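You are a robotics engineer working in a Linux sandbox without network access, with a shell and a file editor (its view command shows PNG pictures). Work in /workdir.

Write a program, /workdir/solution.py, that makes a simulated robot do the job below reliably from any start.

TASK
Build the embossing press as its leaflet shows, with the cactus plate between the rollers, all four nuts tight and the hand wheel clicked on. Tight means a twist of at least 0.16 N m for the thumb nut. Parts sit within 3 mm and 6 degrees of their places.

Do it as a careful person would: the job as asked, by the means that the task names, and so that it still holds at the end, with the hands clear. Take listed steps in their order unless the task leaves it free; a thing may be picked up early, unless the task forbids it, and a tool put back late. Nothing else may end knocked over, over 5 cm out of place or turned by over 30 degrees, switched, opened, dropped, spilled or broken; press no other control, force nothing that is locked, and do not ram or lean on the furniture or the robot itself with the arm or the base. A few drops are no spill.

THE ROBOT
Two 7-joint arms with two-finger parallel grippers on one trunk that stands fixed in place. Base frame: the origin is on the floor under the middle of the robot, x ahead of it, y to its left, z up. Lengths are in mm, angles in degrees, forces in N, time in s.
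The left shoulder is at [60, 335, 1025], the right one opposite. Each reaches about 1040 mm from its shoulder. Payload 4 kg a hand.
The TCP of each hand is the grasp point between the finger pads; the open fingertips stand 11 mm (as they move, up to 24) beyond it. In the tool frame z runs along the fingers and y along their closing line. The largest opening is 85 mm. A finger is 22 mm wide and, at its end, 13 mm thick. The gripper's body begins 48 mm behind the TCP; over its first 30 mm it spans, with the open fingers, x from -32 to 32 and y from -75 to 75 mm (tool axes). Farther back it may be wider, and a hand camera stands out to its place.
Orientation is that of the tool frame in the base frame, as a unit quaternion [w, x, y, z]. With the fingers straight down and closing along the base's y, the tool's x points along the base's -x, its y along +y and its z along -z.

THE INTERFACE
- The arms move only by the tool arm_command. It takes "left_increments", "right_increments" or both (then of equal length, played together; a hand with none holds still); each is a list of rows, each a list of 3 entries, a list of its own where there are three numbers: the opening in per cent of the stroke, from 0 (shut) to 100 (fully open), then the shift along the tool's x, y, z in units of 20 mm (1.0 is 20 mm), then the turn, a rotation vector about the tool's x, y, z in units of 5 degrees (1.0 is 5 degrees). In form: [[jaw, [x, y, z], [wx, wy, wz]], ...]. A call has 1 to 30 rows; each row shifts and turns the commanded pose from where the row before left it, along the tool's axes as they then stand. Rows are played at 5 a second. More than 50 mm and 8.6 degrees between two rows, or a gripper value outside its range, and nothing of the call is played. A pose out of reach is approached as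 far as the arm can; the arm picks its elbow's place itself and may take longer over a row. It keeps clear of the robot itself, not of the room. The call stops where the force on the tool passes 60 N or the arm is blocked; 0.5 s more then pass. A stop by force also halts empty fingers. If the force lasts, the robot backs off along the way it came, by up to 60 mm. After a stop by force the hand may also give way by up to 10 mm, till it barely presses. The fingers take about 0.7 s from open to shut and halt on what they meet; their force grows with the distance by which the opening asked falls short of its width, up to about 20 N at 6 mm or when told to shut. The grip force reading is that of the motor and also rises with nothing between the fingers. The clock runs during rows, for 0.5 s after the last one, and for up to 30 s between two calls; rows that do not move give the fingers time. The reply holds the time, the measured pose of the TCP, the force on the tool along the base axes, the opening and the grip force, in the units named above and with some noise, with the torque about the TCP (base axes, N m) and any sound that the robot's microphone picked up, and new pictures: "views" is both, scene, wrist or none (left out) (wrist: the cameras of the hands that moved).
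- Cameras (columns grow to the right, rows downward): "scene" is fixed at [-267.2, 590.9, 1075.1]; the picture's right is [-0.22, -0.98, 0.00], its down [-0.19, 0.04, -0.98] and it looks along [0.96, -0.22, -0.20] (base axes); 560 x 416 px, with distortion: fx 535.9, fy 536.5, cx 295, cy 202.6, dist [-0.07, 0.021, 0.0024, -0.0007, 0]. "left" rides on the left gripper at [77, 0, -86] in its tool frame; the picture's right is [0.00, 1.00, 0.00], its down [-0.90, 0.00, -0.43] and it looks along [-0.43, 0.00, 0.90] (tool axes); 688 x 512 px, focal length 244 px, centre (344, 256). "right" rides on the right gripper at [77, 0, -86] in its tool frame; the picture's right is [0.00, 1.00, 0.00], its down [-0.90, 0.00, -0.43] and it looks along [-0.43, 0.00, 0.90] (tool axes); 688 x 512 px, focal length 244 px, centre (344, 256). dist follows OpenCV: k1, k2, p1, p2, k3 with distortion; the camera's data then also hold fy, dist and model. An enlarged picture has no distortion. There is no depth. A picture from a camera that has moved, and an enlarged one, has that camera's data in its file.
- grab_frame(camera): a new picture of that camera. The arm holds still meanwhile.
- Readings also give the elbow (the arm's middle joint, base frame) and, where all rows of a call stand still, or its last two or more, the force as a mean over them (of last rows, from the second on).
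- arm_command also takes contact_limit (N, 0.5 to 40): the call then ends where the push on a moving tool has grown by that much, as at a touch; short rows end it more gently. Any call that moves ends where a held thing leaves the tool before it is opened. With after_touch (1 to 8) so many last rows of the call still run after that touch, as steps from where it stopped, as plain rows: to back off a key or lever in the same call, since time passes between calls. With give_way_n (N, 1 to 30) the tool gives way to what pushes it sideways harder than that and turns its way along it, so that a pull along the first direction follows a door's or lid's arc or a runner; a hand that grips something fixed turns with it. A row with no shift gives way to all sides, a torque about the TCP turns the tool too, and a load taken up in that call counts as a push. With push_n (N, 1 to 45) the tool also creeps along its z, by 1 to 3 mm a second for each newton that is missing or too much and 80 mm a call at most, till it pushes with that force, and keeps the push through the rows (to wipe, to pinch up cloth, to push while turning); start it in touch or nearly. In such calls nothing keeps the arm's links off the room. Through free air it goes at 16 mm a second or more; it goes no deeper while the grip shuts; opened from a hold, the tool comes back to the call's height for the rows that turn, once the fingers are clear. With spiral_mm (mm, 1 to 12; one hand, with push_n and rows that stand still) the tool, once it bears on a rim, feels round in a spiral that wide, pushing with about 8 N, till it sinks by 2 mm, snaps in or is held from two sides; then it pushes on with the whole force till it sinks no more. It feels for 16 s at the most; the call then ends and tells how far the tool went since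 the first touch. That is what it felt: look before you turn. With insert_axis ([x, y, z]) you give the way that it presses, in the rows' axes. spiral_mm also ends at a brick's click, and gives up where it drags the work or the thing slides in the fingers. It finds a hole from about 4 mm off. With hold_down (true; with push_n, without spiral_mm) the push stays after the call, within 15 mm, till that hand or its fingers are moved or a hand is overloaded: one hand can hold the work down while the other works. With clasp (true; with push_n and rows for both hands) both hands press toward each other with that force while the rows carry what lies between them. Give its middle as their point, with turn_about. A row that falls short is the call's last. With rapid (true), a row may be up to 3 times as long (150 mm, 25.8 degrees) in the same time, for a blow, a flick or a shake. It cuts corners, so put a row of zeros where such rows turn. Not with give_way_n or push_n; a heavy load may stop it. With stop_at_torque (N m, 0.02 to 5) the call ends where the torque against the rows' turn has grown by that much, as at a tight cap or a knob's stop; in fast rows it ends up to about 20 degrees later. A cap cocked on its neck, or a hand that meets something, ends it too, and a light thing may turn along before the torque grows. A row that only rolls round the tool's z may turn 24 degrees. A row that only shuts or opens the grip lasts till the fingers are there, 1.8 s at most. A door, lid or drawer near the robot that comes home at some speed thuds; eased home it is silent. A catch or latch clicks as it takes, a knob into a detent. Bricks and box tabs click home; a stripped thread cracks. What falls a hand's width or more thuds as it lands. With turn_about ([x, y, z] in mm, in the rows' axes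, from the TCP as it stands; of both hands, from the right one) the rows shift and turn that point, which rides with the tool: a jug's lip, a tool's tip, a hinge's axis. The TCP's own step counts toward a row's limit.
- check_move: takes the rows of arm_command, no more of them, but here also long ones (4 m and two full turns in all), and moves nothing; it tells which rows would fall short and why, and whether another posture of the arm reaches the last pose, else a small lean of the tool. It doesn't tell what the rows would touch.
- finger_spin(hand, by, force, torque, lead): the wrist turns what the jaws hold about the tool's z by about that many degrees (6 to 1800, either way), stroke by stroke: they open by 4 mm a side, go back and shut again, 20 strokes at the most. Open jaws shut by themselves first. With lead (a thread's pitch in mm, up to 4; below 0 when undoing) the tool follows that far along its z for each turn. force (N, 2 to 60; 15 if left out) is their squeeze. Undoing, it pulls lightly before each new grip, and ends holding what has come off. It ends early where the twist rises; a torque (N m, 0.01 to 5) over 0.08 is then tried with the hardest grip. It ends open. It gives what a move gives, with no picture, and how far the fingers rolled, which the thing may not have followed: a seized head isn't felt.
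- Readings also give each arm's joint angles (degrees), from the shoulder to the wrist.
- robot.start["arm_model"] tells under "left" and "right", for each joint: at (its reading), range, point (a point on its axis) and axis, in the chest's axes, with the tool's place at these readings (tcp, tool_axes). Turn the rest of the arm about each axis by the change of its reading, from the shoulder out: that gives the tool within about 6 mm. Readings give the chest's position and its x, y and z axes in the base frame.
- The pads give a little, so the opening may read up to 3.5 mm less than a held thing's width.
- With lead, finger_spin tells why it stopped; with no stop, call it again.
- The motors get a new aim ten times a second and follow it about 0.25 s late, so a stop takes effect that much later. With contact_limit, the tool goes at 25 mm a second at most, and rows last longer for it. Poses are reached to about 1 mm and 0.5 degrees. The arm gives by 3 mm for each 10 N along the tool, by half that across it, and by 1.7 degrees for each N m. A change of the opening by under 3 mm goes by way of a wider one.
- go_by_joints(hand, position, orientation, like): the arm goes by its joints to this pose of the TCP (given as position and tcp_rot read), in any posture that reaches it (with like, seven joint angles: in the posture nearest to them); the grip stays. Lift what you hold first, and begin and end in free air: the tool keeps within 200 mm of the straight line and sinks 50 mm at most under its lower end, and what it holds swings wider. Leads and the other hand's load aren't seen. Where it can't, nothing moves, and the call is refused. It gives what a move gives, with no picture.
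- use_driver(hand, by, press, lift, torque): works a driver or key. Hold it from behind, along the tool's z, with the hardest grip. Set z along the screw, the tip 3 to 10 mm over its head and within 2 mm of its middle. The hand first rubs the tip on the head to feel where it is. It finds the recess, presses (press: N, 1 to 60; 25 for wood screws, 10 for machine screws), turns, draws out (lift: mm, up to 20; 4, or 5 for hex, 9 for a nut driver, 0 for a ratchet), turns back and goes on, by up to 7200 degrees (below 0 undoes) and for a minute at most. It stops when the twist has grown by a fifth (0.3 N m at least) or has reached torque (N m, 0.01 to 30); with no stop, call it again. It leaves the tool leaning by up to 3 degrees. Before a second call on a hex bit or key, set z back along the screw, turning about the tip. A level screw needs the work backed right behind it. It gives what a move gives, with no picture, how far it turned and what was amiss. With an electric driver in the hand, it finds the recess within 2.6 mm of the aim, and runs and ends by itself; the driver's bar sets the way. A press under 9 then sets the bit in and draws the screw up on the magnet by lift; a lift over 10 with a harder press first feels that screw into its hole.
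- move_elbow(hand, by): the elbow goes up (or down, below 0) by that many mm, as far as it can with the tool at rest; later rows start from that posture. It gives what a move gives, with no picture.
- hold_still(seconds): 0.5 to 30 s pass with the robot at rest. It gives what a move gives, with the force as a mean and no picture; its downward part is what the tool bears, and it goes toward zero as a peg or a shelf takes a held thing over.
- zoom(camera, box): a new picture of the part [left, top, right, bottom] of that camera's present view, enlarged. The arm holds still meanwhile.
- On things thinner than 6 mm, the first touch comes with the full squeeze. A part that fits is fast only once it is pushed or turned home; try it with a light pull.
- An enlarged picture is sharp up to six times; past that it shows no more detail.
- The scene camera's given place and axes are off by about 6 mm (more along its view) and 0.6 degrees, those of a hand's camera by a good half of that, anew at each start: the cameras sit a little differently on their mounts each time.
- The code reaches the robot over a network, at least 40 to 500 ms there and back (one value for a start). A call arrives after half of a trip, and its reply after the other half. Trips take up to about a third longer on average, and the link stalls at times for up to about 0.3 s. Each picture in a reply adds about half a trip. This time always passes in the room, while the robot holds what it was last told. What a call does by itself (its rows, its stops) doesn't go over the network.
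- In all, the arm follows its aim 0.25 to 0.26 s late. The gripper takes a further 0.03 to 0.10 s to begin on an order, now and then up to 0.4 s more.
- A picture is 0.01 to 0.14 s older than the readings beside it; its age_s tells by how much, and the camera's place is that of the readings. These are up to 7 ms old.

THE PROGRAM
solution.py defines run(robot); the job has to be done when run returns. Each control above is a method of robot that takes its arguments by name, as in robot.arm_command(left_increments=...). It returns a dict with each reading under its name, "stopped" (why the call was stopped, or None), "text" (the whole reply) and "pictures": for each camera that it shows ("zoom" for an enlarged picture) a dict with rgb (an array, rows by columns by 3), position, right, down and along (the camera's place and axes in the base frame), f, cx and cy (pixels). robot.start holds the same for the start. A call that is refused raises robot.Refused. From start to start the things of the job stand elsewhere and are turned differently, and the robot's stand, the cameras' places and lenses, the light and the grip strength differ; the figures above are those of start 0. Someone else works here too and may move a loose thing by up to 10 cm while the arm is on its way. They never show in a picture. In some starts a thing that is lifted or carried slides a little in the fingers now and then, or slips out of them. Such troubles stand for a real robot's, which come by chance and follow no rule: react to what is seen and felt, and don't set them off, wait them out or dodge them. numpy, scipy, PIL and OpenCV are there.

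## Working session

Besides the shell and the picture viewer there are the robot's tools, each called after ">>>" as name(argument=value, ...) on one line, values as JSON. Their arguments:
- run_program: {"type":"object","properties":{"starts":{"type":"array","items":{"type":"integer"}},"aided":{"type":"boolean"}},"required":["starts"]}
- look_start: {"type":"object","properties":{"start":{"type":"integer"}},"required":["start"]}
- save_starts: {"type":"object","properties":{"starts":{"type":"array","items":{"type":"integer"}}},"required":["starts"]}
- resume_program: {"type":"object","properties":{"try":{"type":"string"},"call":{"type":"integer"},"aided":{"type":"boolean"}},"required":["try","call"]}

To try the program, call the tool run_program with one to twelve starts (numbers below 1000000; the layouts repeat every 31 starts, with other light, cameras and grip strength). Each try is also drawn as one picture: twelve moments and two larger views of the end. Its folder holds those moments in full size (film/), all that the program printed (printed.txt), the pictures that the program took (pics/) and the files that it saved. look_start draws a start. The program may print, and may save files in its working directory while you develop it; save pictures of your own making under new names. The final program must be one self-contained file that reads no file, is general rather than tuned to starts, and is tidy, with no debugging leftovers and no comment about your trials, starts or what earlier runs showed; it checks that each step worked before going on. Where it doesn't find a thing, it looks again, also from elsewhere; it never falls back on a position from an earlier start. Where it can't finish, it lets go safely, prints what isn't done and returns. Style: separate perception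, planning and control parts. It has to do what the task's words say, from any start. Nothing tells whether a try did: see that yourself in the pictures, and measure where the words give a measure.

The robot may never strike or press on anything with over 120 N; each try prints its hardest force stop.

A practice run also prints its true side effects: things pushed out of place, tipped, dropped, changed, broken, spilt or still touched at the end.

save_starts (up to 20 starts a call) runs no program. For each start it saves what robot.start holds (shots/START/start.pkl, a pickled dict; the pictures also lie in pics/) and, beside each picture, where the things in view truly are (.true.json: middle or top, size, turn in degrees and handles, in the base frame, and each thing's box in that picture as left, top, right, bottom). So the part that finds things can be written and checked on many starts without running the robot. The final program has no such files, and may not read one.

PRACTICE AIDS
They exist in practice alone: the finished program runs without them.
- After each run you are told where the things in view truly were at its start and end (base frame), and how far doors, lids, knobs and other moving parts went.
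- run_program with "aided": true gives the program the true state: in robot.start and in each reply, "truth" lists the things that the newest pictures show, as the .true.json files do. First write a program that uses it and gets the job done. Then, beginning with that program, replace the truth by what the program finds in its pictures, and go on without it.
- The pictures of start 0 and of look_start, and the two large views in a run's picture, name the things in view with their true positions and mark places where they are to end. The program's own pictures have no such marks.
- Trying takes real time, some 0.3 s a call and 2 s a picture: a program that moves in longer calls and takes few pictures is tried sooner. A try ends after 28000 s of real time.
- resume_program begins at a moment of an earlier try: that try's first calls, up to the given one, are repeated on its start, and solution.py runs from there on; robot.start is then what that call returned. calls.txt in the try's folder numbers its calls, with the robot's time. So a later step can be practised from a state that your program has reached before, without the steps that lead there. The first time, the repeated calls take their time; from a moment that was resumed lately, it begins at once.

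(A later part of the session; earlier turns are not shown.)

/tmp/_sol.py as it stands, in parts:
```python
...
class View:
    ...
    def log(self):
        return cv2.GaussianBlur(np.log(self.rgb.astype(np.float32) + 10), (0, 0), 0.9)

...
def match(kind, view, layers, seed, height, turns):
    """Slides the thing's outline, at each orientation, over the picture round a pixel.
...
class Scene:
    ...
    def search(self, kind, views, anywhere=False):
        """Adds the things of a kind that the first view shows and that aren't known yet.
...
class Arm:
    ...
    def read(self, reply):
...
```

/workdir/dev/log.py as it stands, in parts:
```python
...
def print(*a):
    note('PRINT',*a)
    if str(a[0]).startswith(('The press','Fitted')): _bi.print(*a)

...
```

>>> run_program(starts=[143,145,146,147,148,149,150,151,155,156,157,159])

```text
start 143: the program ran to its end; ended at 2281 s after 826 calls; force stops 0; side effects: none; picture: runs/027_start143/film.png
truly, at the start (base frame, mm): brass bearing block middle [656.0, 232.0, 756.0], turned 57.0 degrees; brass bearing block middle [401.0, 379.0, 756.0], turned 178.0 degrees; brass bearing block middle [579.0, 211.0, 756.0], turned -104.0 degrees; brass bearing block middle [713.0, 182.0, 756.0], turned 26.0 degrees; steel roller middle [325.0, 498.0, 761.0], turned -57.0 degrees; black roller middle [297.0, 558.0, 761.0], turned -57.0 degrees; cactus embossing plate middle [563.0, 486.0, 759.0], turned -44.0 degrees; feed table middle [411.0, 596.0, 758.0], turned -44.0 degrees; yellow cap bar middle [846.0, 349.0, 745.0], turned -87.0 degrees; feed table middle [482.0, 289.0, 743.0], turned 141.0 degrees; yellow cap bar middle [345.0, 628.0, 745.0], turned 132.0 degrees; thumb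 nut middle [342.0, 766.0, 747.0], turned 48.0 degrees; thumb nut middle [380.0, 688.0, 747.0], turned 63.0 degrees; thumb nut middle [477.0, 794.0, 747.0], turned 66.0 degrees; thumb nut middle [454.0, 731.0, 747.0], turned 6.0 degrees; red hand wheel middle [763.0, 293.0, 771.0], turned -24.0 degrees
truly, at the end (base frame, mm): brass bearing block middle [513.0, 442.0, 799.0], turned -45.0 degrees; brass bearing block middle [456.0, 385.0, 766.0], turned -45.0 degrees; brass bearing block middle [513.0, 442.0, 766.0], turned 135.0 degrees; brass bearing block middle [456.0, 386.0, 799.0], turned -45.0 degrees; steel roller middle [478.0, 407.0, 777.0], turned -45.0 degrees; black roller middle [485.0, 414.0, 809.0], turned 135.0 degrees; cactus embossing plate middle [484.0, 415.0, 793.0], turned -45.0 degrees; feed table middle [504.0, 306.0, 751.0], turned 79.0 degrees; yellow cap bar middle [456.0, 386.0, 820.0], turned -45.0 degrees; feed table middle [444.0, 454.0, 787.0], turned 135.0 degrees; yellow cap bar middle [512.0, 442.0, 820.0], turned 135.0 degrees; thumb nut middle [533.0, 421.0, 832.0], turned -28.0 degrees; thumb nut middle [492.0, 462.0, 832.0], turned 9.0 degrees; thumb nut middle [477.0, 365.0, 832.0], turned -95.0 degrees; thumb nut middle [436.0, 406.0, 832.0], turned -126.0 degrees; red hand wheel middle [437.0, 367.0, 777.0], turned -45.0 degrees
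solution.py:2690: UserWarning: Gimbal lock detected. Setting third angle to zero since it is not possible to uniquely determine all angles.
  self.handler.relay(thing, transfer)
The press is built.

start 145: the program ran to its end; ended at 2690 s after 985 calls; force stops 0; side effects: none; picture: runs/027_start145/film.png
truly, at the start (base frame, mm): brass bearing block middle [923.0, 384.0, 756.0], turned 88.0 degrees; brass bearing block middle [618.0, 281.0, 756.0], turned 49.0 degrees; brass bearing block middle [941.0, 321.0, 756.0], turned -161.0 degrees; brass bearing block middle [698.0, 209.0, 756.0], turned 155.0 degrees; steel roller middle [419.0, 544.0, 761.0], turned -62.0 degrees; black roller middle [396.0, 607.0, 761.0], turned -62.0 degrees; cactus embossing plate middle [637.0, 495.0, 759.0], turned -45.0 degrees; feed table middle [462.0, 791.0, 757.0], turned 31.0 degrees; yellow cap bar middle [567.0, 270.0, 745.0], turned -45.0 degrees; feed table middle [694.0, 353.0, 743.0], turned 44.0 degrees; yellow cap bar middle [559.0, 798.0, 745.0], turned -154.0 degrees; thumb nut middle [400.0, 741.0, 747.0], turned 39.0 degrees; thumb nut middle [446.0, 691.0, 747.0], turned 73.0 degrees; thumb nut middle [497.0, 724.0, 747.0], turned 48.0 degrees; red hand wheel middle [789.0, 270.0, 771.0], turned -53.0 degrees; pegged tall cactus half middle [327.0, 705.0, 806.0], turned 45.0 degrees
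truly, at the end (base frame, mm): brass bearing block middle [527.0, 385.0, 799.0], turned -45.0 degrees; brass bearing block middle [584.0, 442.0, 766.0], turned -45.0 degrees; brass bearing block middle [584.0, 442.0, 799.0], turned 135.0 degrees; brass bearing block middle [527.0, 385.0, 766.0], turned 135.0 degrees; steel roller middle [549.0, 407.0, 777.0], turned -45.0 degrees; black roller middle [556.0, 414.0, 809.0], turned 135.0 degrees; cactus embossing plate middle [555.0, 415.0, 793.0], turned -45.0 degrees; feed table middle [515.0, 454.0, 787.0], turned -45.0 degrees; yellow cap bar middle [526.0, 386.0, 820.0], turned -46.0 degrees; feed table middle [597.0, 373.0, 787.0], turned -45.0 degrees; yellow cap bar middle [584.0, 442.0, 820.0], turned -45.0 degrees; thumb nut middle [563.0, 462.0, 832.0], turned -24.0 degrees; thumb nut middle [606.0, 288.0, 747.0], turned 11.0 degrees; thumb nut middle [467.0, 799.0, 747.0], turned 32.0 degrees; thumb nut middle [615.0, 229.0, 747.0], turned -89.0 degrees; red hand wheel middle [787.0, 268.0, 771.0], turned -50.0 degrees
truly, parts that move: door turns from 0 (shut) to 100 (open) degrees: 0 at the start, 0 to 0 on the way, 0 at the end

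start 146: the program ran to its end; ended at 828 s after 366 calls; force stops 0; side effects: none; picture: runs/027_start146/film.png
truly, at the start (base frame, mm): brass bearing block middle [688.0, 244.0, 756.0], turned -95.0 degrees; brass bearing block middle [530.0, 241.0, 756.0], turned 54.0 degrees; brass bearing block middle [598.0, 179.0, 756.0], turned -3.0 degrees; brass bearing block middle [670.0, 180.0, 756.0], turned 14.0 degrees; steel roller middle [387.0, 493.0, 761.0], turned -35.0 degrees; black roller middle [338.0, 539.0, 761.0], turned -35.0 degrees; cactus embossing plate middle [610.0, 425.0, 759.0], turned 129.0 degrees; feed table middle [453.0, 422.0, 748.0], turned 45.0 degrees; yellow cap bar middle [719.0, 101.0, 745.0], turned -130.0 degrees; feed table middle [805.0, 162.0, 743.0], turned -56.0 degrees; yellow cap bar middle [423.0, 581.0, 745.0], turned -45.0 degrees; thumb nut middle [378.0, 674.0, 747.0], turned 42.0 degrees; thumb nut middle [455.0, 626.0, 747.0], turned -12.0 degrees; thumb nut middle [498.0, 722.0, 747.0], turned 31.0 degrees; thumb nut middle [539.0, 690.0, 747.0], turned 60.0 degrees; red hand wheel middle [844.0, 251.0, 771.0], turned -55.0 degrees
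truly, at the end (base frame, mm): brass bearing block middle [584.0, 371.0, 799.0], turned -46.0 degrees; brass bearing block middle [584.0, 371.0, 766.0], turned -45.0 degrees; brass bearing block middle [527.0, 315.0, 766.0], turned -45.0 degrees; brass bearing block middle [544.0, 360.0, 789.0], turned 45.0 degrees; steel roller middle [549.0, 336.0, 777.0], turned -45.0 degrees; black roller middle [337.0, 539.0, 761.0], turned -35.0 degrees; cactus embossing plate middle [610.0, 425.0, 759.0], turned 129.0 degrees; feed table middle [453.0, 422.0, 748.0], turned 45.0 degrees; yellow cap bar middle [719.0, 101.0, 745.0], turned -130.0 degrees; feed table middle [805.0, 162.0, 743.0], turned -56.0 degrees; yellow cap bar middle [423.0, 581.0, 745.0], turned -45.0 degrees; thumb nut middle [378.0, 674.0, 747.0], turned 42.0 degrees; thumb nut middle [455.0, 626.0, 747.0], turned -12.0 degrees; thumb nut middle [498.0, 722.0, 747.0], turned 31.0 degrees; thumb nut middle [539.0, 690.0, 747.0], turned 60.0 degrees; red hand wheel middle [845.0, 251.0, 771.0], turned -55.0 degrees

start 147: the program ran to its end; ended at 2306 s after 731 calls; force stops 0; side effects: none; picture: runs/027_start147/film.png
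truly, at the start (base frame, mm): brass bearing block middle [531.0, 308.0, 756.0], turned -156.0 degrees; brass bearing block middle [814.0, 217.0, 756.0], turned 149.0 degrees; brass bearing block middle [877.0, 210.0, 756.0], turned 39.0 degrees; brass bearing block middle [725.0, 128.0, 756.0], turned 175.0 degrees; steel roller middle [428.0, 483.0, 761.0], turned -50.0 degrees; black roller middle [393.0, 540.0, 761.0], turned -50.0 degrees; cactus embossing plate middle [599.0, 480.0, 759.0], turned -46.0 degrees; feed table middle [486.0, 376.0, 750.0], turned -171.0 degrees; yellow cap bar middle [673.0, 226.0, 745.0], turned -45.0 degrees; feed table middle [701.0, 256.0, 749.0], turned -127.0 degrees; yellow cap bar middle [555.0, 802.0, 745.0], turned 50.0 degrees; thumb nut middle [576.0, 752.0, 747.0], turned 40.0 degrees; thumb nut middle [587.0, 635.0, 747.0], turned -87.0 degrees; thumb nut middle [618.0, 779.0, 747.0], turned 28.0 degrees; thumb nut middle [665.0, 713.0, 747.0], turned 36.0 degrees; red hand wheel middle [792.0, 313.0, 771.0], turned -35.0 degrees
truly, at the end (base frame, mm): brass bearing block middle [619.0, 406.0, 766.0], turned 135.0 degrees; brass bearing block middle [619.0, 406.0, 799.0], turned 135.0 degrees; brass bearing block middle [563.0, 350.0, 799.0], turned 135.0 degrees; brass bearing block middle [562.0, 350.0, 766.0], turned 135.0 degrees; steel roller middle [584.0, 371.0, 777.0], turned -45.0 degrees; black roller middle [591.0, 378.0, 809.0], turned -45.0 degrees; cactus embossing plate middle [591.0, 379.0, 793.0], turned -45.0 degrees; feed table middle [631.0, 338.0, 787.0], turned -46.0 degrees; yellow cap bar middle [618.0, 406.0, 820.0], turned -45.0 degrees; feed table middle [549.0, 419.0, 787.0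], turned 135.0 degrees; yellow cap bar middle [561.0, 350.0, 820.0], turned 135.0 degrees; thumb nut middle [638.0, 355.0, 803.0], turned 8.0 degrees; thumb nut middle [598.0, 427.0, 832.0], turned -46.0 degrees; thumb nut middle [639.0, 386.0, 832.0], turned 122.0 degrees; thumb nut middle [647.0, 256.0, 747.0], turned 52.0 degrees; red hand wheel middle [792.0, 313.0, 771.0], turned -35.0 degrees

start 148: the program ran to its end; ended at 2398 s after 763 calls; force stops 0; side effects: none; picture: runs/027_start148/film.png
truly, at the start (base frame, mm): brass bearing block middle [614.0, 296.0, 756.0], turned -40.0 degrees; brass bearing block middle [813.0, 395.0, 756.0], turned 57.0 degrees; brass bearing block middle [395.0, 377.0, 756.0], turned 74.0 degrees; brass bearing block middle [569.0, 253.0, 756.0], turned -83.0 degrees; steel roller middle [299.0, 556.0, 761.0], turned -48.0 degrees; black roller middle [262.0, 611.0, 761.0], turned -48.0 degrees; cactus embossing plate middle [563.0, 475.0, 759.0], turned -45.0 degrees; feed table middle [399.0, 836.0, 751.0], turned -144.0 degrees; yellow cap bar middle [699.0, 143.0, 745.0], turned -136.0 degrees; feed table middle [735.0, 201.0, 749.0], turned 101.0 degrees; yellow cap bar middle [446.0, 855.0, 745.0], turned 22.0 degrees; thumb nut middle [354.0, 716.0, 747.0], turned 63.0 degrees; thumb nut middle [346.0, 645.0, 747.0], turned 56.0 degrees; thumb nut middle [486.0, 810.0, 747.0], turned 30.0 degrees; thumb nut middle [456.0, 738.0, 747.0], turned 50.0 degrees; red hand wheel middle [779.0, 336.0, 771.0], turned -48.0 degrees
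truly, at the end (base frame, mm): brass bearing block middle [456.0, 385.0, 766.0], turned -45.0 degrees; brass bearing block middle [513.0, 442.0, 799.0], turned 135.0 degrees; brass bearing block middle [456.0, 385.0, 799.0], turned -45.0 degrees; brass bearing block middle [513.0, 442.0, 766.0], turned -45.0 degrees; steel roller middle [479.0, 407.0, 777.0], turned -45.0 degrees; black roller middle [484.0, 413.0, 809.0], turned -45.0 degrees; cactus embossing plate middle [484.0, 412.0, 793.0], turned -44.0 degrees; feed table middle [525.0, 372.0, 787.0], turned 134.0 degrees; yellow cap bar middle [456.0, 385.0, 820.0], turned 135.0 degrees; feed table middle [443.0, 455.0, 787.0], turned 135.0 degrees; yellow cap bar middle [513.0, 441.0, 820.0], turned 135.0 degrees; thumb nut middle [533.0, 421.0, 832.0], turned 10.0 degrees; thumb nut middle [492.0, 462.0, 832.0], turned 0.0 degrees; thumb nut middle [477.0, 365.0, 832.0], turned 38.0 degrees; thumb nut middle [436.0, 406.0, 832.0], turned -37.0 degrees; red hand wheel middle [438.0, 366.0, 777.0], turned 135.0 degrees
The press is built.

start 149: the program ran to its end; ended at 1899 s after 657 calls; force stops 0; side effects: none; picture: runs/027_start149/film.png
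truly, at the start (base frame, mm): brass bearing block middle [394.0, 374.0, 756.0], turned 156.0 degrees; brass bearing block middle [664.0, 211.0, 756.0], turned -135.0 degrees; brass bearing block middle [764.0, 219.0, 756.0], turned 139.0 degrees; brass bearing block middle [612.0, 368.0, 756.0], turned 165.0 degrees; steel roller middle [291.0, 529.0, 761.0], turned -68.0 degrees; black roller middle [275.0, 594.0, 761.0], turned -68.0 degrees; cactus embossing plate middle [540.0, 513.0, 759.0], turned -46.0 degrees; feed table middle [350.0, 759.0, 757.0], turned -34.0 degrees; yellow cap bar middle [642.0, 159.0, 745.0], turned -44.0 degrees; feed table middle [483.0, 305.0, 749.0], turned -31.0 degrees; yellow cap bar middle [479.0, 838.0, 745.0], turned -165.0 degrees; thumb nut middle [337.0, 758.0, 747.0], turned 67.0 degrees; thumb nut middle [353.0, 655.0, 747.0], turned 36.0 degrees; thumb nut middle [399.0, 807.0, 747.0], turned 68.0 degrees; thumb nut middle [433.0, 774.0, 747.0], turned 35.0 degrees; red hand wheel middle [811.0, 369.0, 771.0], turned -66.0 degrees
truly, at the end (base frame, mm): brass bearing block middle [456.0, 385.0, 766.0], turned -45.0 degrees; brass bearing block middle [513.0, 441.0, 799.0], turned 135.0 degrees; brass bearing block middle [457.0, 385.0, 799.0], turned -45.0 degrees; brass bearing block middle [513.0, 442.0, 766.0], turned 135.0 degrees; steel roller middle [478.0, 407.0, 777.0], turned -45.0 degrees; black roller middle [275.0, 594.0, 761.0], turned -69.0 degrees; cactus embossing plate middle [540.0, 513.0, 759.0], turned -46.0 degrees; feed table middle [331.0, 479.0, 767.0], turned 25.0 degrees; yellow cap bar middle [578.0, 236.0, 745.0], turned 165.0 degrees; feed table middle [525.0, 373.0, 787.0],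 turned -45.0 degrees; yellow cap bar middle [479.0, 838.0, 745.0], turned -165.0 degrees; thumb nut middle [337.0, 758.0, 747.0], turned 67.0 degrees; thumb nut middle [353.0, 655.0, 747.0], turned 36.0 degrees; thumb nut middle [399.0, 807.0, 747.0], turned 68.0 degrees; thumb nut middle [433.0, 774.0, 747.0], turned 35.0 degrees; red hand wheel middle [811.0, 369.0, 771.0], turned -66.0 degrees

start 150: the program ran to its end; ended at 3260 s after 1004 calls; force stops 0; side effects: none; picture: runs/027_start150/film.png
truly, at the start (base frame, mm): brass bearing block middle [629.0, -380.0, 756.0], turned -137.0 degrees; brass bearing block middle [536.0, -40.0, 756.0], turned 161.0 degrees; brass bearing block middle [558.0, -413.0, 756.0], turned 84.0 degrees; brass bearing block middle [680.0, -407.0, 756.0], turned 32.0 degrees; steel roller middle [605.0, 74.0, 761.0], turned -104.0 degrees; black roller middle [631.0, 136.0, 761.0], turned -104.0 degrees; cactus embossing plate middle [750.0, -150.0, 759.0], turned -90.0 degrees; feed table middle [757.0, 136.0, 752.0], turned 172.0 degrees; yellow cap bar middle [698.0, -240.0, 745.0], turned -97.0 degrees; feed table middle [771.0, -484.0, 743.0], turned -13.0 degrees; yellow cap bar middle [918.0, 127.0, 745.0], turned -148.0 degrees; thumb nut middle [753.0, 206.0, 747.0], turned -31.0 degrees; thumb nut middle [724.0, 120.0, 747.0], turned -16.0 degrees; thumb nut middle [810.0, 165.0, 747.0], turned 147.0 degrees; thumb nut middle [846.0, 84.0, 747.0], turned 29.0 degrees; red hand wheel middle [749.0, -396.0, 771.0], turned -84.0 degrees
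truly, at the end (base frame, mm): brass bearing block middle [595.0, -150.0, 799.0], turned 90.0 degrees; brass bearing block middle [595.0, -150.0, 766.0], turned -90.0 degrees; brass bearing block middle [675.0, -150.0, 766.0], turned -90.0 degrees; brass bearing block middle [675.0, -150.0, 799.0], turned 90.0 degrees; steel roller middle [626.0, -150.0, 777.0], turned -90.0 degrees; black roller middle [636.0, -149.0, 809.0], turned -90.0 degrees; cactus embossing plate middle [636.0, -151.0, 793.0], turned -90.0 degrees; feed table middle [635.0, -208.0, 787.0], turned 90.0 degrees; yellow cap bar middle [674.0, -150.0, 820.0], turned 90.0 degrees; feed table middle [635.0, -92.0, 787.0], turned -90.0 degrees; yellow cap bar middle [595.0, -149.0, 820.0], turned -90.0 degrees; thumb nut middle [675.0, -179.0, 832.0], turned -90.0 degrees; thumb nut middle [675.0, -121.0, 832.0], turned -96.0 degrees; thumb nut middle [595.0, -121.0, 832.0], turned 118.0 degrees; thumb nut middle [595.0, -179.0, 832.0], turned -94.0 degrees; red hand wheel middle [569.0, -150.0, 777.0], turned -90.0 degrees
solution.py:2690: UserWarning: Gimbal lock detected. Setting third angle to zero since it is not possible to uniquely determine all angles.
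  self.handler.relay(thing, transfer)
The press is built.

start 151: the program ran to its end; ended at 1759 s after 771 calls; force stops 0; side effects: ep block2 on the floor; picture: runs/027_start151/film.png
truly, at the start (base frame, mm): brass bearing block middle [427.0, 337.0, 756.0], turned 135.0 degrees; brass bearing block middle [628.0, 263.0, 756.0], turned -131.0 degrees; brass bearing block middle [562.0, 255.0, 756.0], turned 93.0 degrees; brass bearing block middle [665.0, 226.0, 756.0], turned 130.0 degrees; steel roller middle [351.0, 467.0, 761.0], turned -73.0 degrees; black roller middle [341.0, 533.0, 761.0], turned -73.0 degrees; cactus embossing plate middle [599.0, 442.0, 759.0], turned -47.0 degrees; feed table middle [499.0, 781.0, 743.0], turned -53.0 degrees; yellow cap bar middle [839.0, 334.0, 745.0], turned 19.0 degrees; feed table middle [730.0, 129.0, 743.0], turned 77.0 degrees; yellow cap bar middle [385.0, 633.0, 745.0], turned -48.0 degrees; thumb nut middle [357.0, 704.0, 747.0], turned 45.0 degrees; thumb nut middle [424.0, 662.0, 747.0], turned -52.0 degrees; thumb nut middle [404.0, 740.0, 747.0], turned 33.0 degrees; thumb nut middle [466.0, 720.0, 747.0], turned 66.0 degrees; red hand wheel middle [783.0, 247.0, 771.0], turned -66.0 degrees
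truly, at the end (base frame, mm): brass bearing block middle [548.0, 407.0, 766.0], turned -45.0 degrees; brass bearing block middle [548.0, 406.0, 799.0], turned 135.0 degrees; brass bearing block middle [379.0, 310.0, 14.0], turned 14.0 degrees; brass bearing block middle [492.0, 350.0, 766.0], turned 135.0 degrees; steel roller middle [513.0, 372.0, 777.0], turned -45.0 degrees; black roller middle [341.0, 533.0, 761.0], turned -73.0 degrees; cactus embossing plate middle [599.0, 442.0, 759.0], turned -47.0 degrees; feed table middle [499.0, 781.0, 743.0], turned -53.0 degrees; yellow cap bar middle [839.0, 334.0, 745.0], turned 19.0 degrees; feed table middle [730.0, 129.0, 743.0], turned 77.0 degrees; yellow cap bar middle [622.0, 110.0, 748.0], turned 150.0 degrees; thumb nut middle [357.0, 704.0, 747.0], turned 45.0 degrees; thumb nut middle [424.0, 662.0, 747.0], turned -52.0 degrees; thumb nut middle [404.0, 740.0, 747.0], turned 33.0 degrees; thumb nut middle [466.0, 720.0, 747.0], turned 66.0 degrees; red hand wheel middle [783.0, 247.0, 771.0], turned -66.0 degrees
solution.py:2690: UserWarning: Gimbal lock detected. Setting third angle to zero since it is not possible to uniquely determine all angles.
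  self.handler.relay(thing, transfer)

start 155: the program ran to its end; ended at 1430 s after 662 calls; force stops 0; side effects: none; picture: runs/027_start155/film.png
truly, at the start (base frame, mm): brass bearing block middle [429.0, 345.0, 756.0], turned -129.0 degrees; brass bearing block middle [578.0, 229.0, 756.0], turned -50.0 degrees; brass bearing block middle [886.0, 174.0, 756.0], turned 93.0 degrees; brass bearing block middle [721.0, 81.0, 756.0], turned 48.0 degrees; steel roller middle [393.0, 401.0, 761.0], turned -45.0 degrees; black roller middle [353.0, 455.0, 761.0], turned -45.0 degrees; cactus embossing plate middle [635.0, 418.0, 759.0], turned -45.0 degrees; feed table middle [426.0, 563.0, 749.0], turned 159.0 degrees; yellow cap bar middle [688.0, 209.0, 745.0], turned -99.0 degrees; feed table middle [767.0, 185.0, 743.0], turned 140.0 degrees; yellow cap bar middle [386.0, 553.0, 745.0], turned -21.0 degrees; thumb nut middle [601.0, 636.0, 747.0], turned 35.0 degrees; thumb nut middle [465.0, 479.0, 747.0], turned 15.0 degrees; thumb nut middle [448.0, 649.0, 747.0], turned 29.0 degrees; thumb nut middle [531.0, 610.0, 747.0], turned 72.0 degrees; red hand wheel middle [817.0, 242.0, 771.0], turned -45.0 degrees
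truly, at the end (base frame, mm): brass bearing block middle [527.0, 315.0, 766.0], turned 135.0 degrees; brass bearing block middle [583.0, 371.0, 799.0], turned -45.0 degrees; brass bearing block middle [615.0, 183.0, 756.0], turned -45.0 degrees; brass bearing block middle [584.0, 371.0, 766.0], turned -45.0 degrees; steel roller middle [549.0, 336.0, 777.0], turned -45.0 degrees; black roller middle [352.0, 455.0, 761.0], turned -45.0 degrees; cactus embossing plate middle [632.0, 414.0, 759.0], turned -47.0 degrees; feed table middle [426.0, 563.0, 749.0], turned 159.0 degrees; yellow cap bar middle [688.0, 209.0, 745.0], turned -99.0 degrees; feed table middle [767.0, 185.0, 743.0], turned 140.0 degrees; yellow cap bar middle [386.0, 553.0, 745.0], turned -21.0 degrees; thumb nut middle [601.0, 636.0, 747.0], turned 35.0 degrees; thumb nut middle [465.0, 479.0, 747.0], turned 15.0 degrees; thumb nut middle [448.0, 649.0, 747.0], turned 29.0 degrees; thumb nut middle [531.0, 610.0, 747.0], turned 72.0 degrees; red hand wheel middle [817.0, 242.0, 771.0], turned -45.0 degrees
solution.py:2690: UserWarning: Gimbal lock detected. Setting third angle to zero since it is not possible to uniquely determine all angles.
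  self.handler.relay(thing, transfer)

start 156: the program ran to its end; ended at 858 s after 334 calls; force stops 0; side effects: none; picture: runs/027_start156/film.png
truly, at the start (base frame, mm): brass bearing block middle [571.0, -341.0, 756.0], turned 17.0 degrees; brass bearing block middle [591.0, -288.0, 756.0], turned -82.0 degrees; brass bearing block middle [527.0, -95.0, 756.0], turned 35.0 degrees; brass bearing block middle [537.0, -241.0, 756.0], turned 65.0 degrees; steel roller middle [597.0, 83.0, 761.0], turned -111.0 degrees; black roller middle [630.0, 141.0, 761.0], turned -111.0 degrees; cactus embossing plate middle [743.0, -83.0, 759.0], turned -95.0 degrees; feed table middle [786.0, 176.0, 757.0], turned 82.0 degrees; yellow cap bar middle [604.0, -403.0, 751.0], turned 130.0 degrees; feed table middle [596.0, -446.0, 743.0], turned 62.0 degrees; yellow cap bar middle [842.0, 263.0, 745.0], turned -168.0 degrees; thumb nut middle [874.0, 163.0, 747.0], turned 10.0 degrees; thumb nut middle [761.0, 145.0, 747.0], turned 23.0 degrees; thumb nut middle [756.0, 262.0, 747.0], turned -36.0 degrees; red hand wheel middle [767.0, -382.0, 771.0], turned -101.0 degrees; roller cradle middle [618.0, 109.0, 747.0], turned -111.0 degrees
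truly, at the end (base frame, mm): brass bearing block middle [672.0, -310.0, 756.0], turned 0.0 degrees; brass bearing block middle [534.0, -304.0, 756.0], turned -18.0 degrees; brass bearing block middle [547.0, 16.0, 756.0], turned 30.0 degrees; brass bearing block middle [652.0, -89.0, 764.0], turned -74.0 degrees; steel roller middle [597.0, 83.0, 761.0], turned -111.0 degrees; black roller middle [630.0, 141.0, 761.0], turned -111.0 degrees; cactus embossing plate middle [743.0, -83.0, 759.0], turned -95.0 degrees; feed table middle [786.0, 176.0, 757.0], turned 82.0 degrees; yellow cap bar middle [604.0, -403.0, 751.0], turned 130.0 degrees; feed table middle [596.0, -446.0, 743.0], turned 62.0 degrees; yellow cap bar middle [842.0, 263.0, 745.0], turned -168.0 degrees; thumb nut middle [874.0, 163.0, 747.0], turned 10.0 degrees; thumb nut middle [761.0, 145.0, 747.0], turned 23.0 degrees; thumb nut middle [756.0, 262.0, 747.0], turned -36.0 degrees; red hand wheel middle [767.0, -382.0, 771.0], turned -101.0 degrees; picket fence middle [558.0, 535.0, 780.0], turned -90.0 degrees

start 157: the program ran to its end; ended at 2245 s after 792 calls; force stops 0; side effects: none; picture: runs/027_start157/film.png
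truly, at the start (base frame, mm): brass bearing block middle [584.0, -446.0, 756.0], turned -171.0 degrees; brass bearing block middle [587.0, -288.0, 756.0], turned -115.0 degrees; brass bearing block middle [576.0, -223.0, 756.0], turned -27.0 degrees; brass bearing block middle [824.0, -444.0, 756.0], turned 160.0 degrees; steel roller middle [583.0, 94.0, 761.0], turned -76.0 degrees; black roller middle [576.0, 160.0, 761.0], turned -76.0 degrees; cactus embossing plate middle [750.0, -100.0, 759.0], turned -90.0 degrees; feed table middle [909.0, 178.0, 743.0], turned -116.0 degrees; yellow cap bar middle [672.0, -269.0, 751.0], turned 172.0 degrees; feed table middle [686.0, -284.0, 743.0], turned -77.0 degrees; yellow cap bar middle [547.0, -82.0, 745.0], turned 137.0 degrees; thumb nut middle [682.0, 207.0, 747.0], turned 5.0 degrees; thumb nut middle [756.0, 133.0, 747.0], turned -21.0 degrees; thumb nut middle [751.0, 224.0, 747.0], turned -4.0 degrees; thumb nut middle [692.0, 99.0, 747.0], turned 12.0 degrees; red hand wheel middle [667.0, -429.0, 771.0], turned -117.0 degrees
truly, at the end (base frame, mm): brass bearing block middle [675.0, -100.0, 766.0], turned 90.0 degrees; brass bearing block middle [627.0, -284.0, 749.0], turned -92.0 degrees; brass bearing block middle [628.0, -89.0, 759.0], turned 173.0 degrees; brass bearing block middle [595.0, -100.0, 766.0], turned -90.0 degrees; steel roller middle [596.0, -396.0, 753.0], turned -61.0 degrees; black roller middle [576.0, 160.0, 761.0], turned -76.0 degrees; cactus embossing plate middle [750.0, -100.0, 759.0], turned -90.0 degrees; feed table middle [909.0, 178.0, 743.0], turned -116.0 degrees; yellow cap bar middle [754.0, -370.0, 745.0], turned -180.0 degrees; feed table middle [760.0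, -438.0, 743.0], turned 30.0 degrees; yellow cap bar middle [596.0, -421.0, 745.0], turned -161.0 degrees; thumb nut middle [682.0, 207.0, 747.0], turned 5.0 degrees; thumb nut middle [756.0, 133.0, 747.0], turned -21.0 degrees; thumb nut middle [751.0, 224.0, 747.0], turned -4.0 degrees; thumb nut middle [692.0, 99.0, 747.0], turned 12.0 degrees; red hand wheel middle [563.0, -253.0, 768.0], turned -90.0 degrees
solution.py:2690: UserWarning: Gimbal lock detected. Setting third angle to zero since it is not possible to uniquely determine all angles.
  self.handler.relay(thing, transfer)

start 159: the program ran to its end; ended at 1889 s after 808 calls; force stops 0; side effects: ep table1 is still touched; picture: runs/027_start159/film.png
truly, at the start (base frame, mm): brass bearing block middle [692.0, 274.0, 756.0], turned -64.0 degrees; brass bearing block middle [562.0, 258.0, 756.0], turned 105.0 degrees; brass bearing block middle [659.0, 175.0, 756.0], turned 24.0 degrees; brass bearing block middle [712.0, 142.0, 756.0], turned -141.0 degrees; steel roller middle [368.0, 541.0, 761.0], turned -36.0 degrees; black roller middle [320.0, 587.0, 761.0], turned -36.0 degrees; cactus embossing plate middle [571.0, 486.0, 759.0], turned 131.0 degrees; feed table middle [450.0, 758.0, 750.0], turned -109.0 degrees; yellow cap bar middle [877.0, 343.0, 745.0], turned 58.0 degrees; feed table middle [596.0, 338.0, 748.0], turned -138.0 degrees; yellow cap bar middle [302.0, 672.0, 745.0], turned 31.0 degrees; thumb nut middle [325.0, 759.0, 747.0], turned 52.0 degrees; thumb nut middle [377.0, 671.0, 747.0], turned 28.0 degrees; thumb nut middle [414.0, 768.0, 750.0], turned 51.0 degrees; thumb nut middle [427.0, 712.0, 747.0], turned 44.0 degrees; red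 hand wheel middle [749.0, 232.0, 771.0], turned -42.0 degrees
truly, at the end (base frame, mm): brass bearing block middle [456.0, 385.0, 766.0], turned -45.0 degrees; brass bearing block middle [513.0, 442.0, 766.0], turned 135.0 degrees; brass bearing block middle [513.0, 442.0, 799.0], turned -45.0 degrees; brass bearing block middle [456.0, 385.0, 799.0], turned 135.0 degrees; steel roller middle [478.0, 407.0, 777.0], turned -45.0 degrees; black roller middle [458.0, 572.0, 753.0], turned 95.0 degrees; cactus embossing plate middle [455.0, 474.0, 792.0], turned -58.0 degrees; feed table middle [452.0, 475.0, 777.0], turned -46.0 degrees; yellow cap bar middle [877.0, 343.0, 745.0], turned 58.0 degrees; feed table middle [127.0, -99.0, 84.0], turned -27.0 degrees; yellow cap bar middle [579.0, 189.0, 745.0], turned 111.0 degrees; thumb nut middle [325.0, 759.0, 747.0], turned 52.0 degrees; thumb nut middle [377.0, 671.0, 747.0], turned 28.0 degrees; thumb nut middle [414.0, 768.0, 750.0], turned 52.0 degrees; thumb nut middle [427.0, 712.0, 747.0], turned 45.0 degrees; red hand wheel middle [749.0, 232.0, 771.0], turned -42.0 degrees
solution.py:2690: UserWarning: Gimbal lock detected. Setting third angle to zero since it is not possible to uniquely determine all angles.
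  self.handler.relay(thing, transfer)
Fitted, but not seen in its seat: right feed table
Fitted, but not seen in its seat: cactus plate
```

```bash
cd /workdir; cat > dev/ov.py <<'E'
import sys,re,glob,itertools
for d in sorted(glob.glob(f'/workdir/runs/{sys.argv[1]}*')):
    L=open(d+'/log.txt').read().split('\n'); n=0; out=[]; wait=False
    for l in L:
        m=re.match(r'#(\d+)',l)
        if m: n=m[1]
        f=lambda s:re.sub(r'-?\d+\.\d+',lambda m:f'{round(float(m[0]))}',s)
        if l.startswith('DEVDROP') or 'left the tool' in l: out.append(f"{n} "+(f(l) if l[0]=='D' else 'SLIP')); wait=True
        elif l.startswith('inspected') and wait: out[-1]+=' -> '+f(l[10:].split(']')[0])+']'; wait=False
        elif l.startswith(('BAR ','DRAG','dragged','DOUBT')) and (not l.startswith('BAR') or 'True' in l or 'dragged' in ''.join(out[-1:])): out.append(f'{n} '+f(l))
        elif l.startswith('PRINT') and not re.search('Not done|dev drop|stopped on its',l): out.append(l[6:])
        elif l.startswith(('real','Timeout')): out.append(f(l))
    print('==',d[-12:]); 
    for k,g in itertools.groupby(out):
        c=len(list(g)); print('  ',k[:150],f'x{c}' if c>1 else '')
E
python3 dev/ov.py 027
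```

```text
== 027_start143
   61 DEVDROP bearing block [142 -22 132 -101 0 1] -> [125 -24 10 -92 0 90] 
   85 DEVDROP bearing block [165 -29 40 152 0 -90] -> [164 -28 10 -31 0 90] 
   161 DEVDROP bearing block [202 -32 84 -140 0 0] -> [216 -35 16 -139 0 0] 
   279 DEVDROP feed table [-60 59 130 -178 -5 169] -> [-121 55 10 -179 9 0] 
   304 DEVDROP feed table [58 1 83 180 0 180] -> [88 -89 3 -174 0 0] 
   371 DEVDROP feed table [76 16 122 58 0 180] 
   381 DOUBT right feed table -> [155 16 3 -85 0 0] 
   419 DEVDROP feed table [189 -22 33 -68 0 180] 
   428 DOUBT right feed table -> [128 -8 9 -9 8 -1] 
   474 DEVDROP feed table [78 21 121 45 0 180] -> [209 75 11 -142 0 -17] 
   551 DEVDROP black roller [0 0 107 0 0 180] -> [-1 1 69 0 0 0] 
   The press is built. 
   real 3004 cpu 306 
== 027_start145
   140 DEVDROP bearing block [106 -19 104 -172 0 0] -> [127 -20 16 -170 0 0] 
   203 DRAG bearing block left [283 238 59 -3 -14 -153] [ 16 -58   0.  ] 
   208 dragged [ 18 -58    3] [0 0 5.  ] 
   upper back block: the fingers didn't close on the bearing block 
   262 DRAG bearing block left [361 268 54 150 0 135] [-30.   -52   0.  ] 
   269 dragged [-28 -51  -4 ] [0 0 3 ] 
   upper back block: the fingers didn't close on the bearing block 
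   upper front block: the fingers didn't close on the bearing block 
   361 DRAG bearing block left [278 204 59 26 -26 -164] [ 15.   -26   0.  ] 
   366 dragged [ 16 -27  -1 ] [0  2  3 ] 
   383 DEVDROP bearing block [246 58 92 163 -1 3] -> [228 134 14 34 -90 -165] 
   448 DEVDROP feed table [-102 17 136 35 0 -180] -> [-138 16 11 -93 0 0] 
   492 DEVDROP feed table [103 32 60 50 0 180] -> [124 43 10 -110 -3 -9] 
   588 DEVDROP black roller [-173 34 76 -11 0 179] -> [-122 70 13 -161 -30 0] 
   thumb nut 1: the thumb nut has left the hand 
   790 SLIP 
   790 DEVDROP thumb nut [146 -78 37 -60 0 0] -> [155 -91 12 -58 -90 180] 
   831 DEVDROP thumb nut [149 -78 37 -60 0 0] 
   841 DOUBT steel roller -> [149 -78 12 117 -90 2] 
   912 SLIP -> [-29 40 93 180 2 -2] 
   972 DEVDROP thumb nut [173 -87 37 -60 0 0] 
   real 3570 cpu 668 
== 027_start146
   116 DEVDROP bearing block [104 16 133 -150 0 0] -> [165 25 16 -50 0 0] 
   145 DEVDROP bearing block [0 40 108 180 0 0] -> [-1 41 60 180 0 0] 
   170 DEVDROP bearing block [0 40 97 180 0 0] -> [0 40 60 180 0 0] 
   193 DEVDROP bearing block [0 41 96 180 0 0] -> [0 40 59 -180 0 0] 
   257 DEVDROP bearing block [5 -32 136 0 -1 0] -> [-20 4 51 90 0 50] 
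   upper front block: the bearing block can't be taken hold of x10
   real 1515 cpu 266 
== 027_start147
   159 DEVDROP bearing block [30 -57 132 180 0 0] -> [42 -66 16 -180 0 0] 
   322 DEVDROP cap bar [167 -48 88 0 0 180] -> [166 -51 5 -180 0 0] 
   347 DEVDROP cap bar [101 -4 116 0 0 -180] -> [125 -43 5 -96 0 0] 
   393 DEVDROP cap bar [-293 209 74 95 1 180] -> [-313 222 8 -112 0 90] 
   401 DRAG cap bar left [-317 223 42 127 -7 -167] [-22   9   0.  ] 
   405 dragged [-22   10    0 ] [ 1 -1  5 ] 
   412 DRAG cap bar left [-337 232 43 125 -7 -167] [-22   10   0.  ] 
   416 dragged [-20  11   1 ] [ 1 0  4 ] 
   422 DRAG cap bar left [-359 241 43 9 13 -172] [-22   9    0.  ] 
   426 dragged [-23    9  -6 ] [0  0 0 ] 
   497 DEVDROP thumb nut [-254 88 130 -61 0 0] -> [-298 170 7 -179 0 180] 
   558 DEVDROP thumb nut [74 -2 115 -51 0 0] -> [59 10 64 180 -2 1] 
   582 DEVDROP thumb nut [47 21 115 -18 1 0] -> [37 25 35 150 -75 -180] 
   thumb nut 2: the thumb nut can't be taken hold of 
   647 SLIP 
   thumb nut 2: the thumb nut has left the hand -> [37 25 35 150 -75 -180] 
   thumb nut 2: the thumb nut can't be taken hold of 
   thumb nut 2: the thumb nut doesn't go in 
   720 DEVDROP thumb nut [132 -86 66 -60 0 0] 
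   real 3091 cpu 425 
== 027_start148
   upper back block: the left arm finds no clear way 
   198 SLIP -> [-304 79 11 -106 11 0] 
   211 SLIP 
   right feed table: the feed table didn't come up -> [-299 83 11 -107 12 0] 
   310 DEVDROP black roller [-146 23 138 -1 0 180] -> [-132 16 13 -8 0 0] 
   334 DEVDROP black roller [-131 18 111 -8 -15 179] -> [-186 27 13 -7 0 0] 
   411 SLIP -> [308 4 5 -103 0 0] 
   528 DEVDROP thumb nut [77 -23 118 -38 0 0] -> [118 -37 7 -180 0 0] 
   553 DEVDROP thumb nut [118 -35 99 -105 0 0] -> [119 -36 7 177 0 0] 
   607 SLIP -> [-288 200 7 179 0 0] 
   623 SLIP -> [-284 145 11 167 44 -20] 
   687 DEVDROP hand wheel [172 28 135 179 -19 -175] -> [184 -50 7 179 0 90] 
   The press is built. 
   real 3162 cpu 383 
== 027_start149
   dev the left arm finds no clear way x4
   213 DEVDROP steel roller [-125 -5 85 168 -1 180] -> [-163 14 13 50 30 0] 
   341 DEVDROP feed table [-87 35 131 29 2 180] 
   left feed table: no feed table can be found x11
   real 2656 cpu 504 
== 027_start150
   61 BAR [159 -58 8 -69 0 90] True 
   61 DRAG cap bar right [165 -57 43 170 13 172] [22   9  0.  ] 
   65 dragged [23  9  2 ] [ 0 -1   6 ] 
   71 BAR [174 -52 8 -69 0 90] True 
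   71 DRAG cap bar right [180 -51 43 170 13 172] [22  8  0.  ] 
   75 dragged [21  10  0 ] [ 0 -2   6 ] 
   81 BAR [194 -44 8 -70 0 90] True 
   81 DRAG cap bar right [189 -45 42 51 7 -167] [-23  -8  -0.  ] 
   85 dragged [-20  -6   0 ] [3  0 5 ] 
   91 BAR [173 -51 8 -67 0 90] True 
   91 DRAG cap bar right [178 -50 43 172 13 172] [22  9  0.  ] 
   95 dragged [24  9 -6.  ] [ 1  0  0 ] 
   101 BAR [178 -48 5 -69 0 0] False 
   139 DEVDROP bearing block [88 -15 131 -18 0 0] -> [-109 -100 16 -109 0 0] 
   187 DEVDROP steel roller [-82 6 107 174 0 -180] -> [-169 10 13 -6 30 0] 
   211 DEVDROP steel roller [-46 6 105 179 -4 180] -> [-56 3 58 8 0 0] 
   300 SLIP 
   upper front block: the bearing block didn't come up -> [-149 -77 10 83 0 90] 
   378 SLIP 
   right feed table: the fingers didn't close on the feed table -> [-287 120 12 -98 -12 3] 
   396 DEVDROP feed table [-214 79 36 87 8 180] -> [-225 81 3 -92 0 0] 
   424 DEVDROP feed table [-122 78 118 120 3 180] -> [-129 48 9 -173 8 1] 
   449 DEVDROP feed table [-52 46 127 -174 4 -179] -> [-144 70 7 -24 2 5] 
   474 DEVDROP feed table [-149 -58 33 98 1 179] -> [-147 -50 3 -82 0 0] 
   591 DEVDROP cap bar [69 19 114 156 0 180] -> [180 63 9 -70 4 2] 
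   641 DEVDROP cap bar [-262 126 176 126 -1 172] -> [-244 105 8 -11 0 90] 
   650 DRAG cap bar left [-242 110 43 80 -13 172] [ 5 24  0.  ] 
   655 dragged [ 4 25  1 ] [-1 -2   5 ] 
   662 DRAG cap bar left [-238 132 43 81 -13 172] [ 4 24  0.  ] 
   667 dragged [ 3  23 -5 ] [-1  1 0 ] 
   front cap bar: the cap bar doesn't go in 
   754 SLIP -> [-150 -49 7 179 0 0] 
   856 SLIP -> [-240 82 7 -177 0 0] 
   The press is built. 
   real 3892 cpu 434 
== 027_start151
   50 SLIP 
   dev the cap bar didn't come up -> [202 -50 5 -3 0 0] 
   82 BAR [228 -28 8 -159 0 90] True 
   82 DRAG cap bar left [230 -33 42 80 7 167] [  9 -22  -0.  ] 
   86 dragged [  8 -20   0 ] [-1  2  4 ] 
   92 BAR [237 -50 8 -161 0 90] True 
   92 DRAG cap bar left [238 -54 42 78 7 167] [  8 -23  -0.  ] 
   96 dragged [  9 -24   0 ] [0  0  3.  ] 
   102 BAR [244 -72 8 -162 0 90] True 
   102 DRAG cap bar left [246 -76 42 77 7 167] [  7 -23  -0.  ] 
   106 dragged [  8 -22   1 ] [0  1 5 ] 
   112 BAR [253 -95 8 -163 0 90] True 
   112 DRAG cap bar left [255 -99 42 76 7 167] [  7  -23  -0.  ] 
   116 dragged [  6 -24   -1 ] [ 0 -1  3 ] 
   160 DEVDROP bearing block [117 -55 110 138 0 0] -> [87 -67 10 -85 0 90] 
   lower front block: the bearing block has left the hand 
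   210 DEVDROP bearing block [103 -11 133 -120 0 0] -> [185 -72 10 0 0 90] 
   236 DEVDROP bearing block [190 -66 48 -135 20 2] -> [195 -59 16 -124 0 0] 
   257 SLIP 
   lower front block: the bearing block didn't come up -> [189 -66 16 -142 0 0] 
   282 DEVDROP bearing block [101 -42 133 -160 0 0] -> [119 -46 16 -155 0 0] 
   308 DEVDROP bearing block [49 -39 131 -170 0 0] -> [183 4 10 -94 0 90] 
   358 DEVDROP bearing block [186 5 151 -95 -1 92] -> [232 -3 16 -43 0 0] 
   446 DEVDROP bearing block [97 -3 131 180 0 0] -> [221 -9 16 -176 0 0] 
   upper front block: no bearing block can be found x12
   real 2473 cpu 420 
== 027_start155
   lower back block: the bearing block has left the hand 
   77 DEVDROP bearing block [-16 14 133 -166 0 0] -> [97 -65 16 176 0 0] 
   112 DRAG bearing block left [-11 14 67 90 0 180] [  8 -29   0.  ] 
   118 dragged [  10 -27   0 ] [-1   1  4 ] 
   143 DEVDROP bearing block [-5 -92 78 0 0 0] -> [-5 -91 16 -180 0 0] 
   lower back block: the bearing block is no longer where it was 
   lower front block: the fingers didn't close on the bearing block 
   291 DEVDROP bearing block [58 11 132 -180 0 0] -> [103 74 10 105 0 90] 
   335 DEVDROP bearing block [148 -70 42 -162 -22 8] -> [116 -106 14 -133 -90 -127] 
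   359 SLIP -> [139 -97 10 80 0 90] 
   upper front block: the fingers didn't close on the bearing block 
   440 SLIP -> [322 88 16 -42 0 0] 
   474 SLIP -> [254 -55 16 -59 0 0] 
   492 DEVDROP bearing block [34 -32 125 173 0 0] -> [54 -87 10 -161 0 90] 
   520 DEVDROP bearing block [119 -74 65 -68 0 -90] -> [124 -68 10 119 0 90] 
   upper front block: the left arm finds no clear way x3
   584 DRAG bearing block left [125 -67 44 30 0 180] [ 58 -16   0.  ] 
   588 dragged [ 58 -13   0 ] [-1  0   4 ] 
   603 SLIP -> [159 -70 10 100 0 90] 
   real 2203 cpu 373 
== 027_start156
   40 DEVDROP bearing block [29 24 134 -5 0 0] -> [242 -63 16 -73 0 0] 
   124 DEVDROP bearing block [150 -71 46 -135 0 0] -> [154 -67 16 -136 0 0] 
   151 DEVDROP bearing block [143 -78 46 -126 0 0] -> [147 -75 16 -130 0 0] 
   183 DEVDROP bearing block [155 -70 46 -122 0 0] -> [155 -70 16 -124 0 0] 
   lower back block: the bearing block is no longer where it was 
   real 2019 cpu 484 
== 027_start157
   131 DEVDROP bearing block [113 6 134 -14 0 0] -> [123 -58 16 -117 0 0] 
   158 DEVDROP bearing block [59 4 135 -55 0 0] -> [347 -50 16 -81 0 0] 
   188 DEVDROP bearing block [237 -56 41 32 0 4] -> [236 -32 10 -141 0 90] 
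   212 DEVDROP bearing block [231 -39 53 134 41 16] -> [237 -11 10 139 0 90] 
   244 DEVDROP bearing block [202 -35 40 -22 0 -90] -> [209 -30 10 154 0 90] 
   331 DEVDROP bearing block [168 -31 41 -9 0 -90] -> [170 -10 10 159 0 90] 
   lower front block: the right arm finds no clear way 
   lower front block: the bearing block can't be taken hold of 
   steel roller: the steel roller doesn't go in 
   476 DEVDROP steel roller [127 -60 129 -155 0 -180] -> [152 -36 13 30 -30 0] 
   steel roller: the steel roller doesn't go in 
   585 DEVDROP steel roller [76 -29 131 180 0 -180] -> [148 -35 13 -14 0 0] 
   steel roller: the steel roller doesn't go in 
   636 DEVDROP steel roller [119 -50 129 -157 0 -180] -> [291 -30 13 29 0 0] 
   real 3560 cpu 925 
== 027_start159
   47 BAR [219 -79 8 -20 0 90] True 
   47 DRAG cap bar left [216 -84 43 39 13 172] [ -8  -23  -0.  ] 
   51 dragged [ -9  -23  -5.  ] [-1  1 0 ] 
   57 BAR [217 -85 5 -21 0 0] False 
   94 DEVDROP bearing block [179 -14 91 -138 0 0] -> [205 -10 16 -133 0 0] 
   119 DEVDROP bearing block [114 -10 134 -154 0 0] -> [214 -46 10 35 0 90] 
   144 DEVDROP bearing block [230 -20 48 164 -30 13] -> [246 49 16 -19 0 0] 
   325 DEVDROP feed table [318 -50 58 60 0 -180] -> [313 -48 3 -118 0 0] 
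   370 DEVDROP cactus plate [14 -8 136 -41 0 0] -> [103 -45 33 -35 15 20] 
   395 DEVDROP cactus plate [17 -12 133 -10 6 6] -> [10 4 54 3 3 -5] 
   441 DEVDROP black roller [-64 20 111 2 0 180] 
   451 DOUBT left feed table -> [82 -67 10 -83 10 1] 
   458 DOUBT cactus plate 
   500 DEVDROP feed table [33 -35 122 -123 10 177] 
   532 DOUBT right feed table 
   556 DOUBT cactus plate 
   left feed table: no feed table can be found x9
   Fitted, but not seen in its seat: right feed table 
   Fitted, but not seen in its seat: cactus plate 
   real 2642 cpu 354 
```

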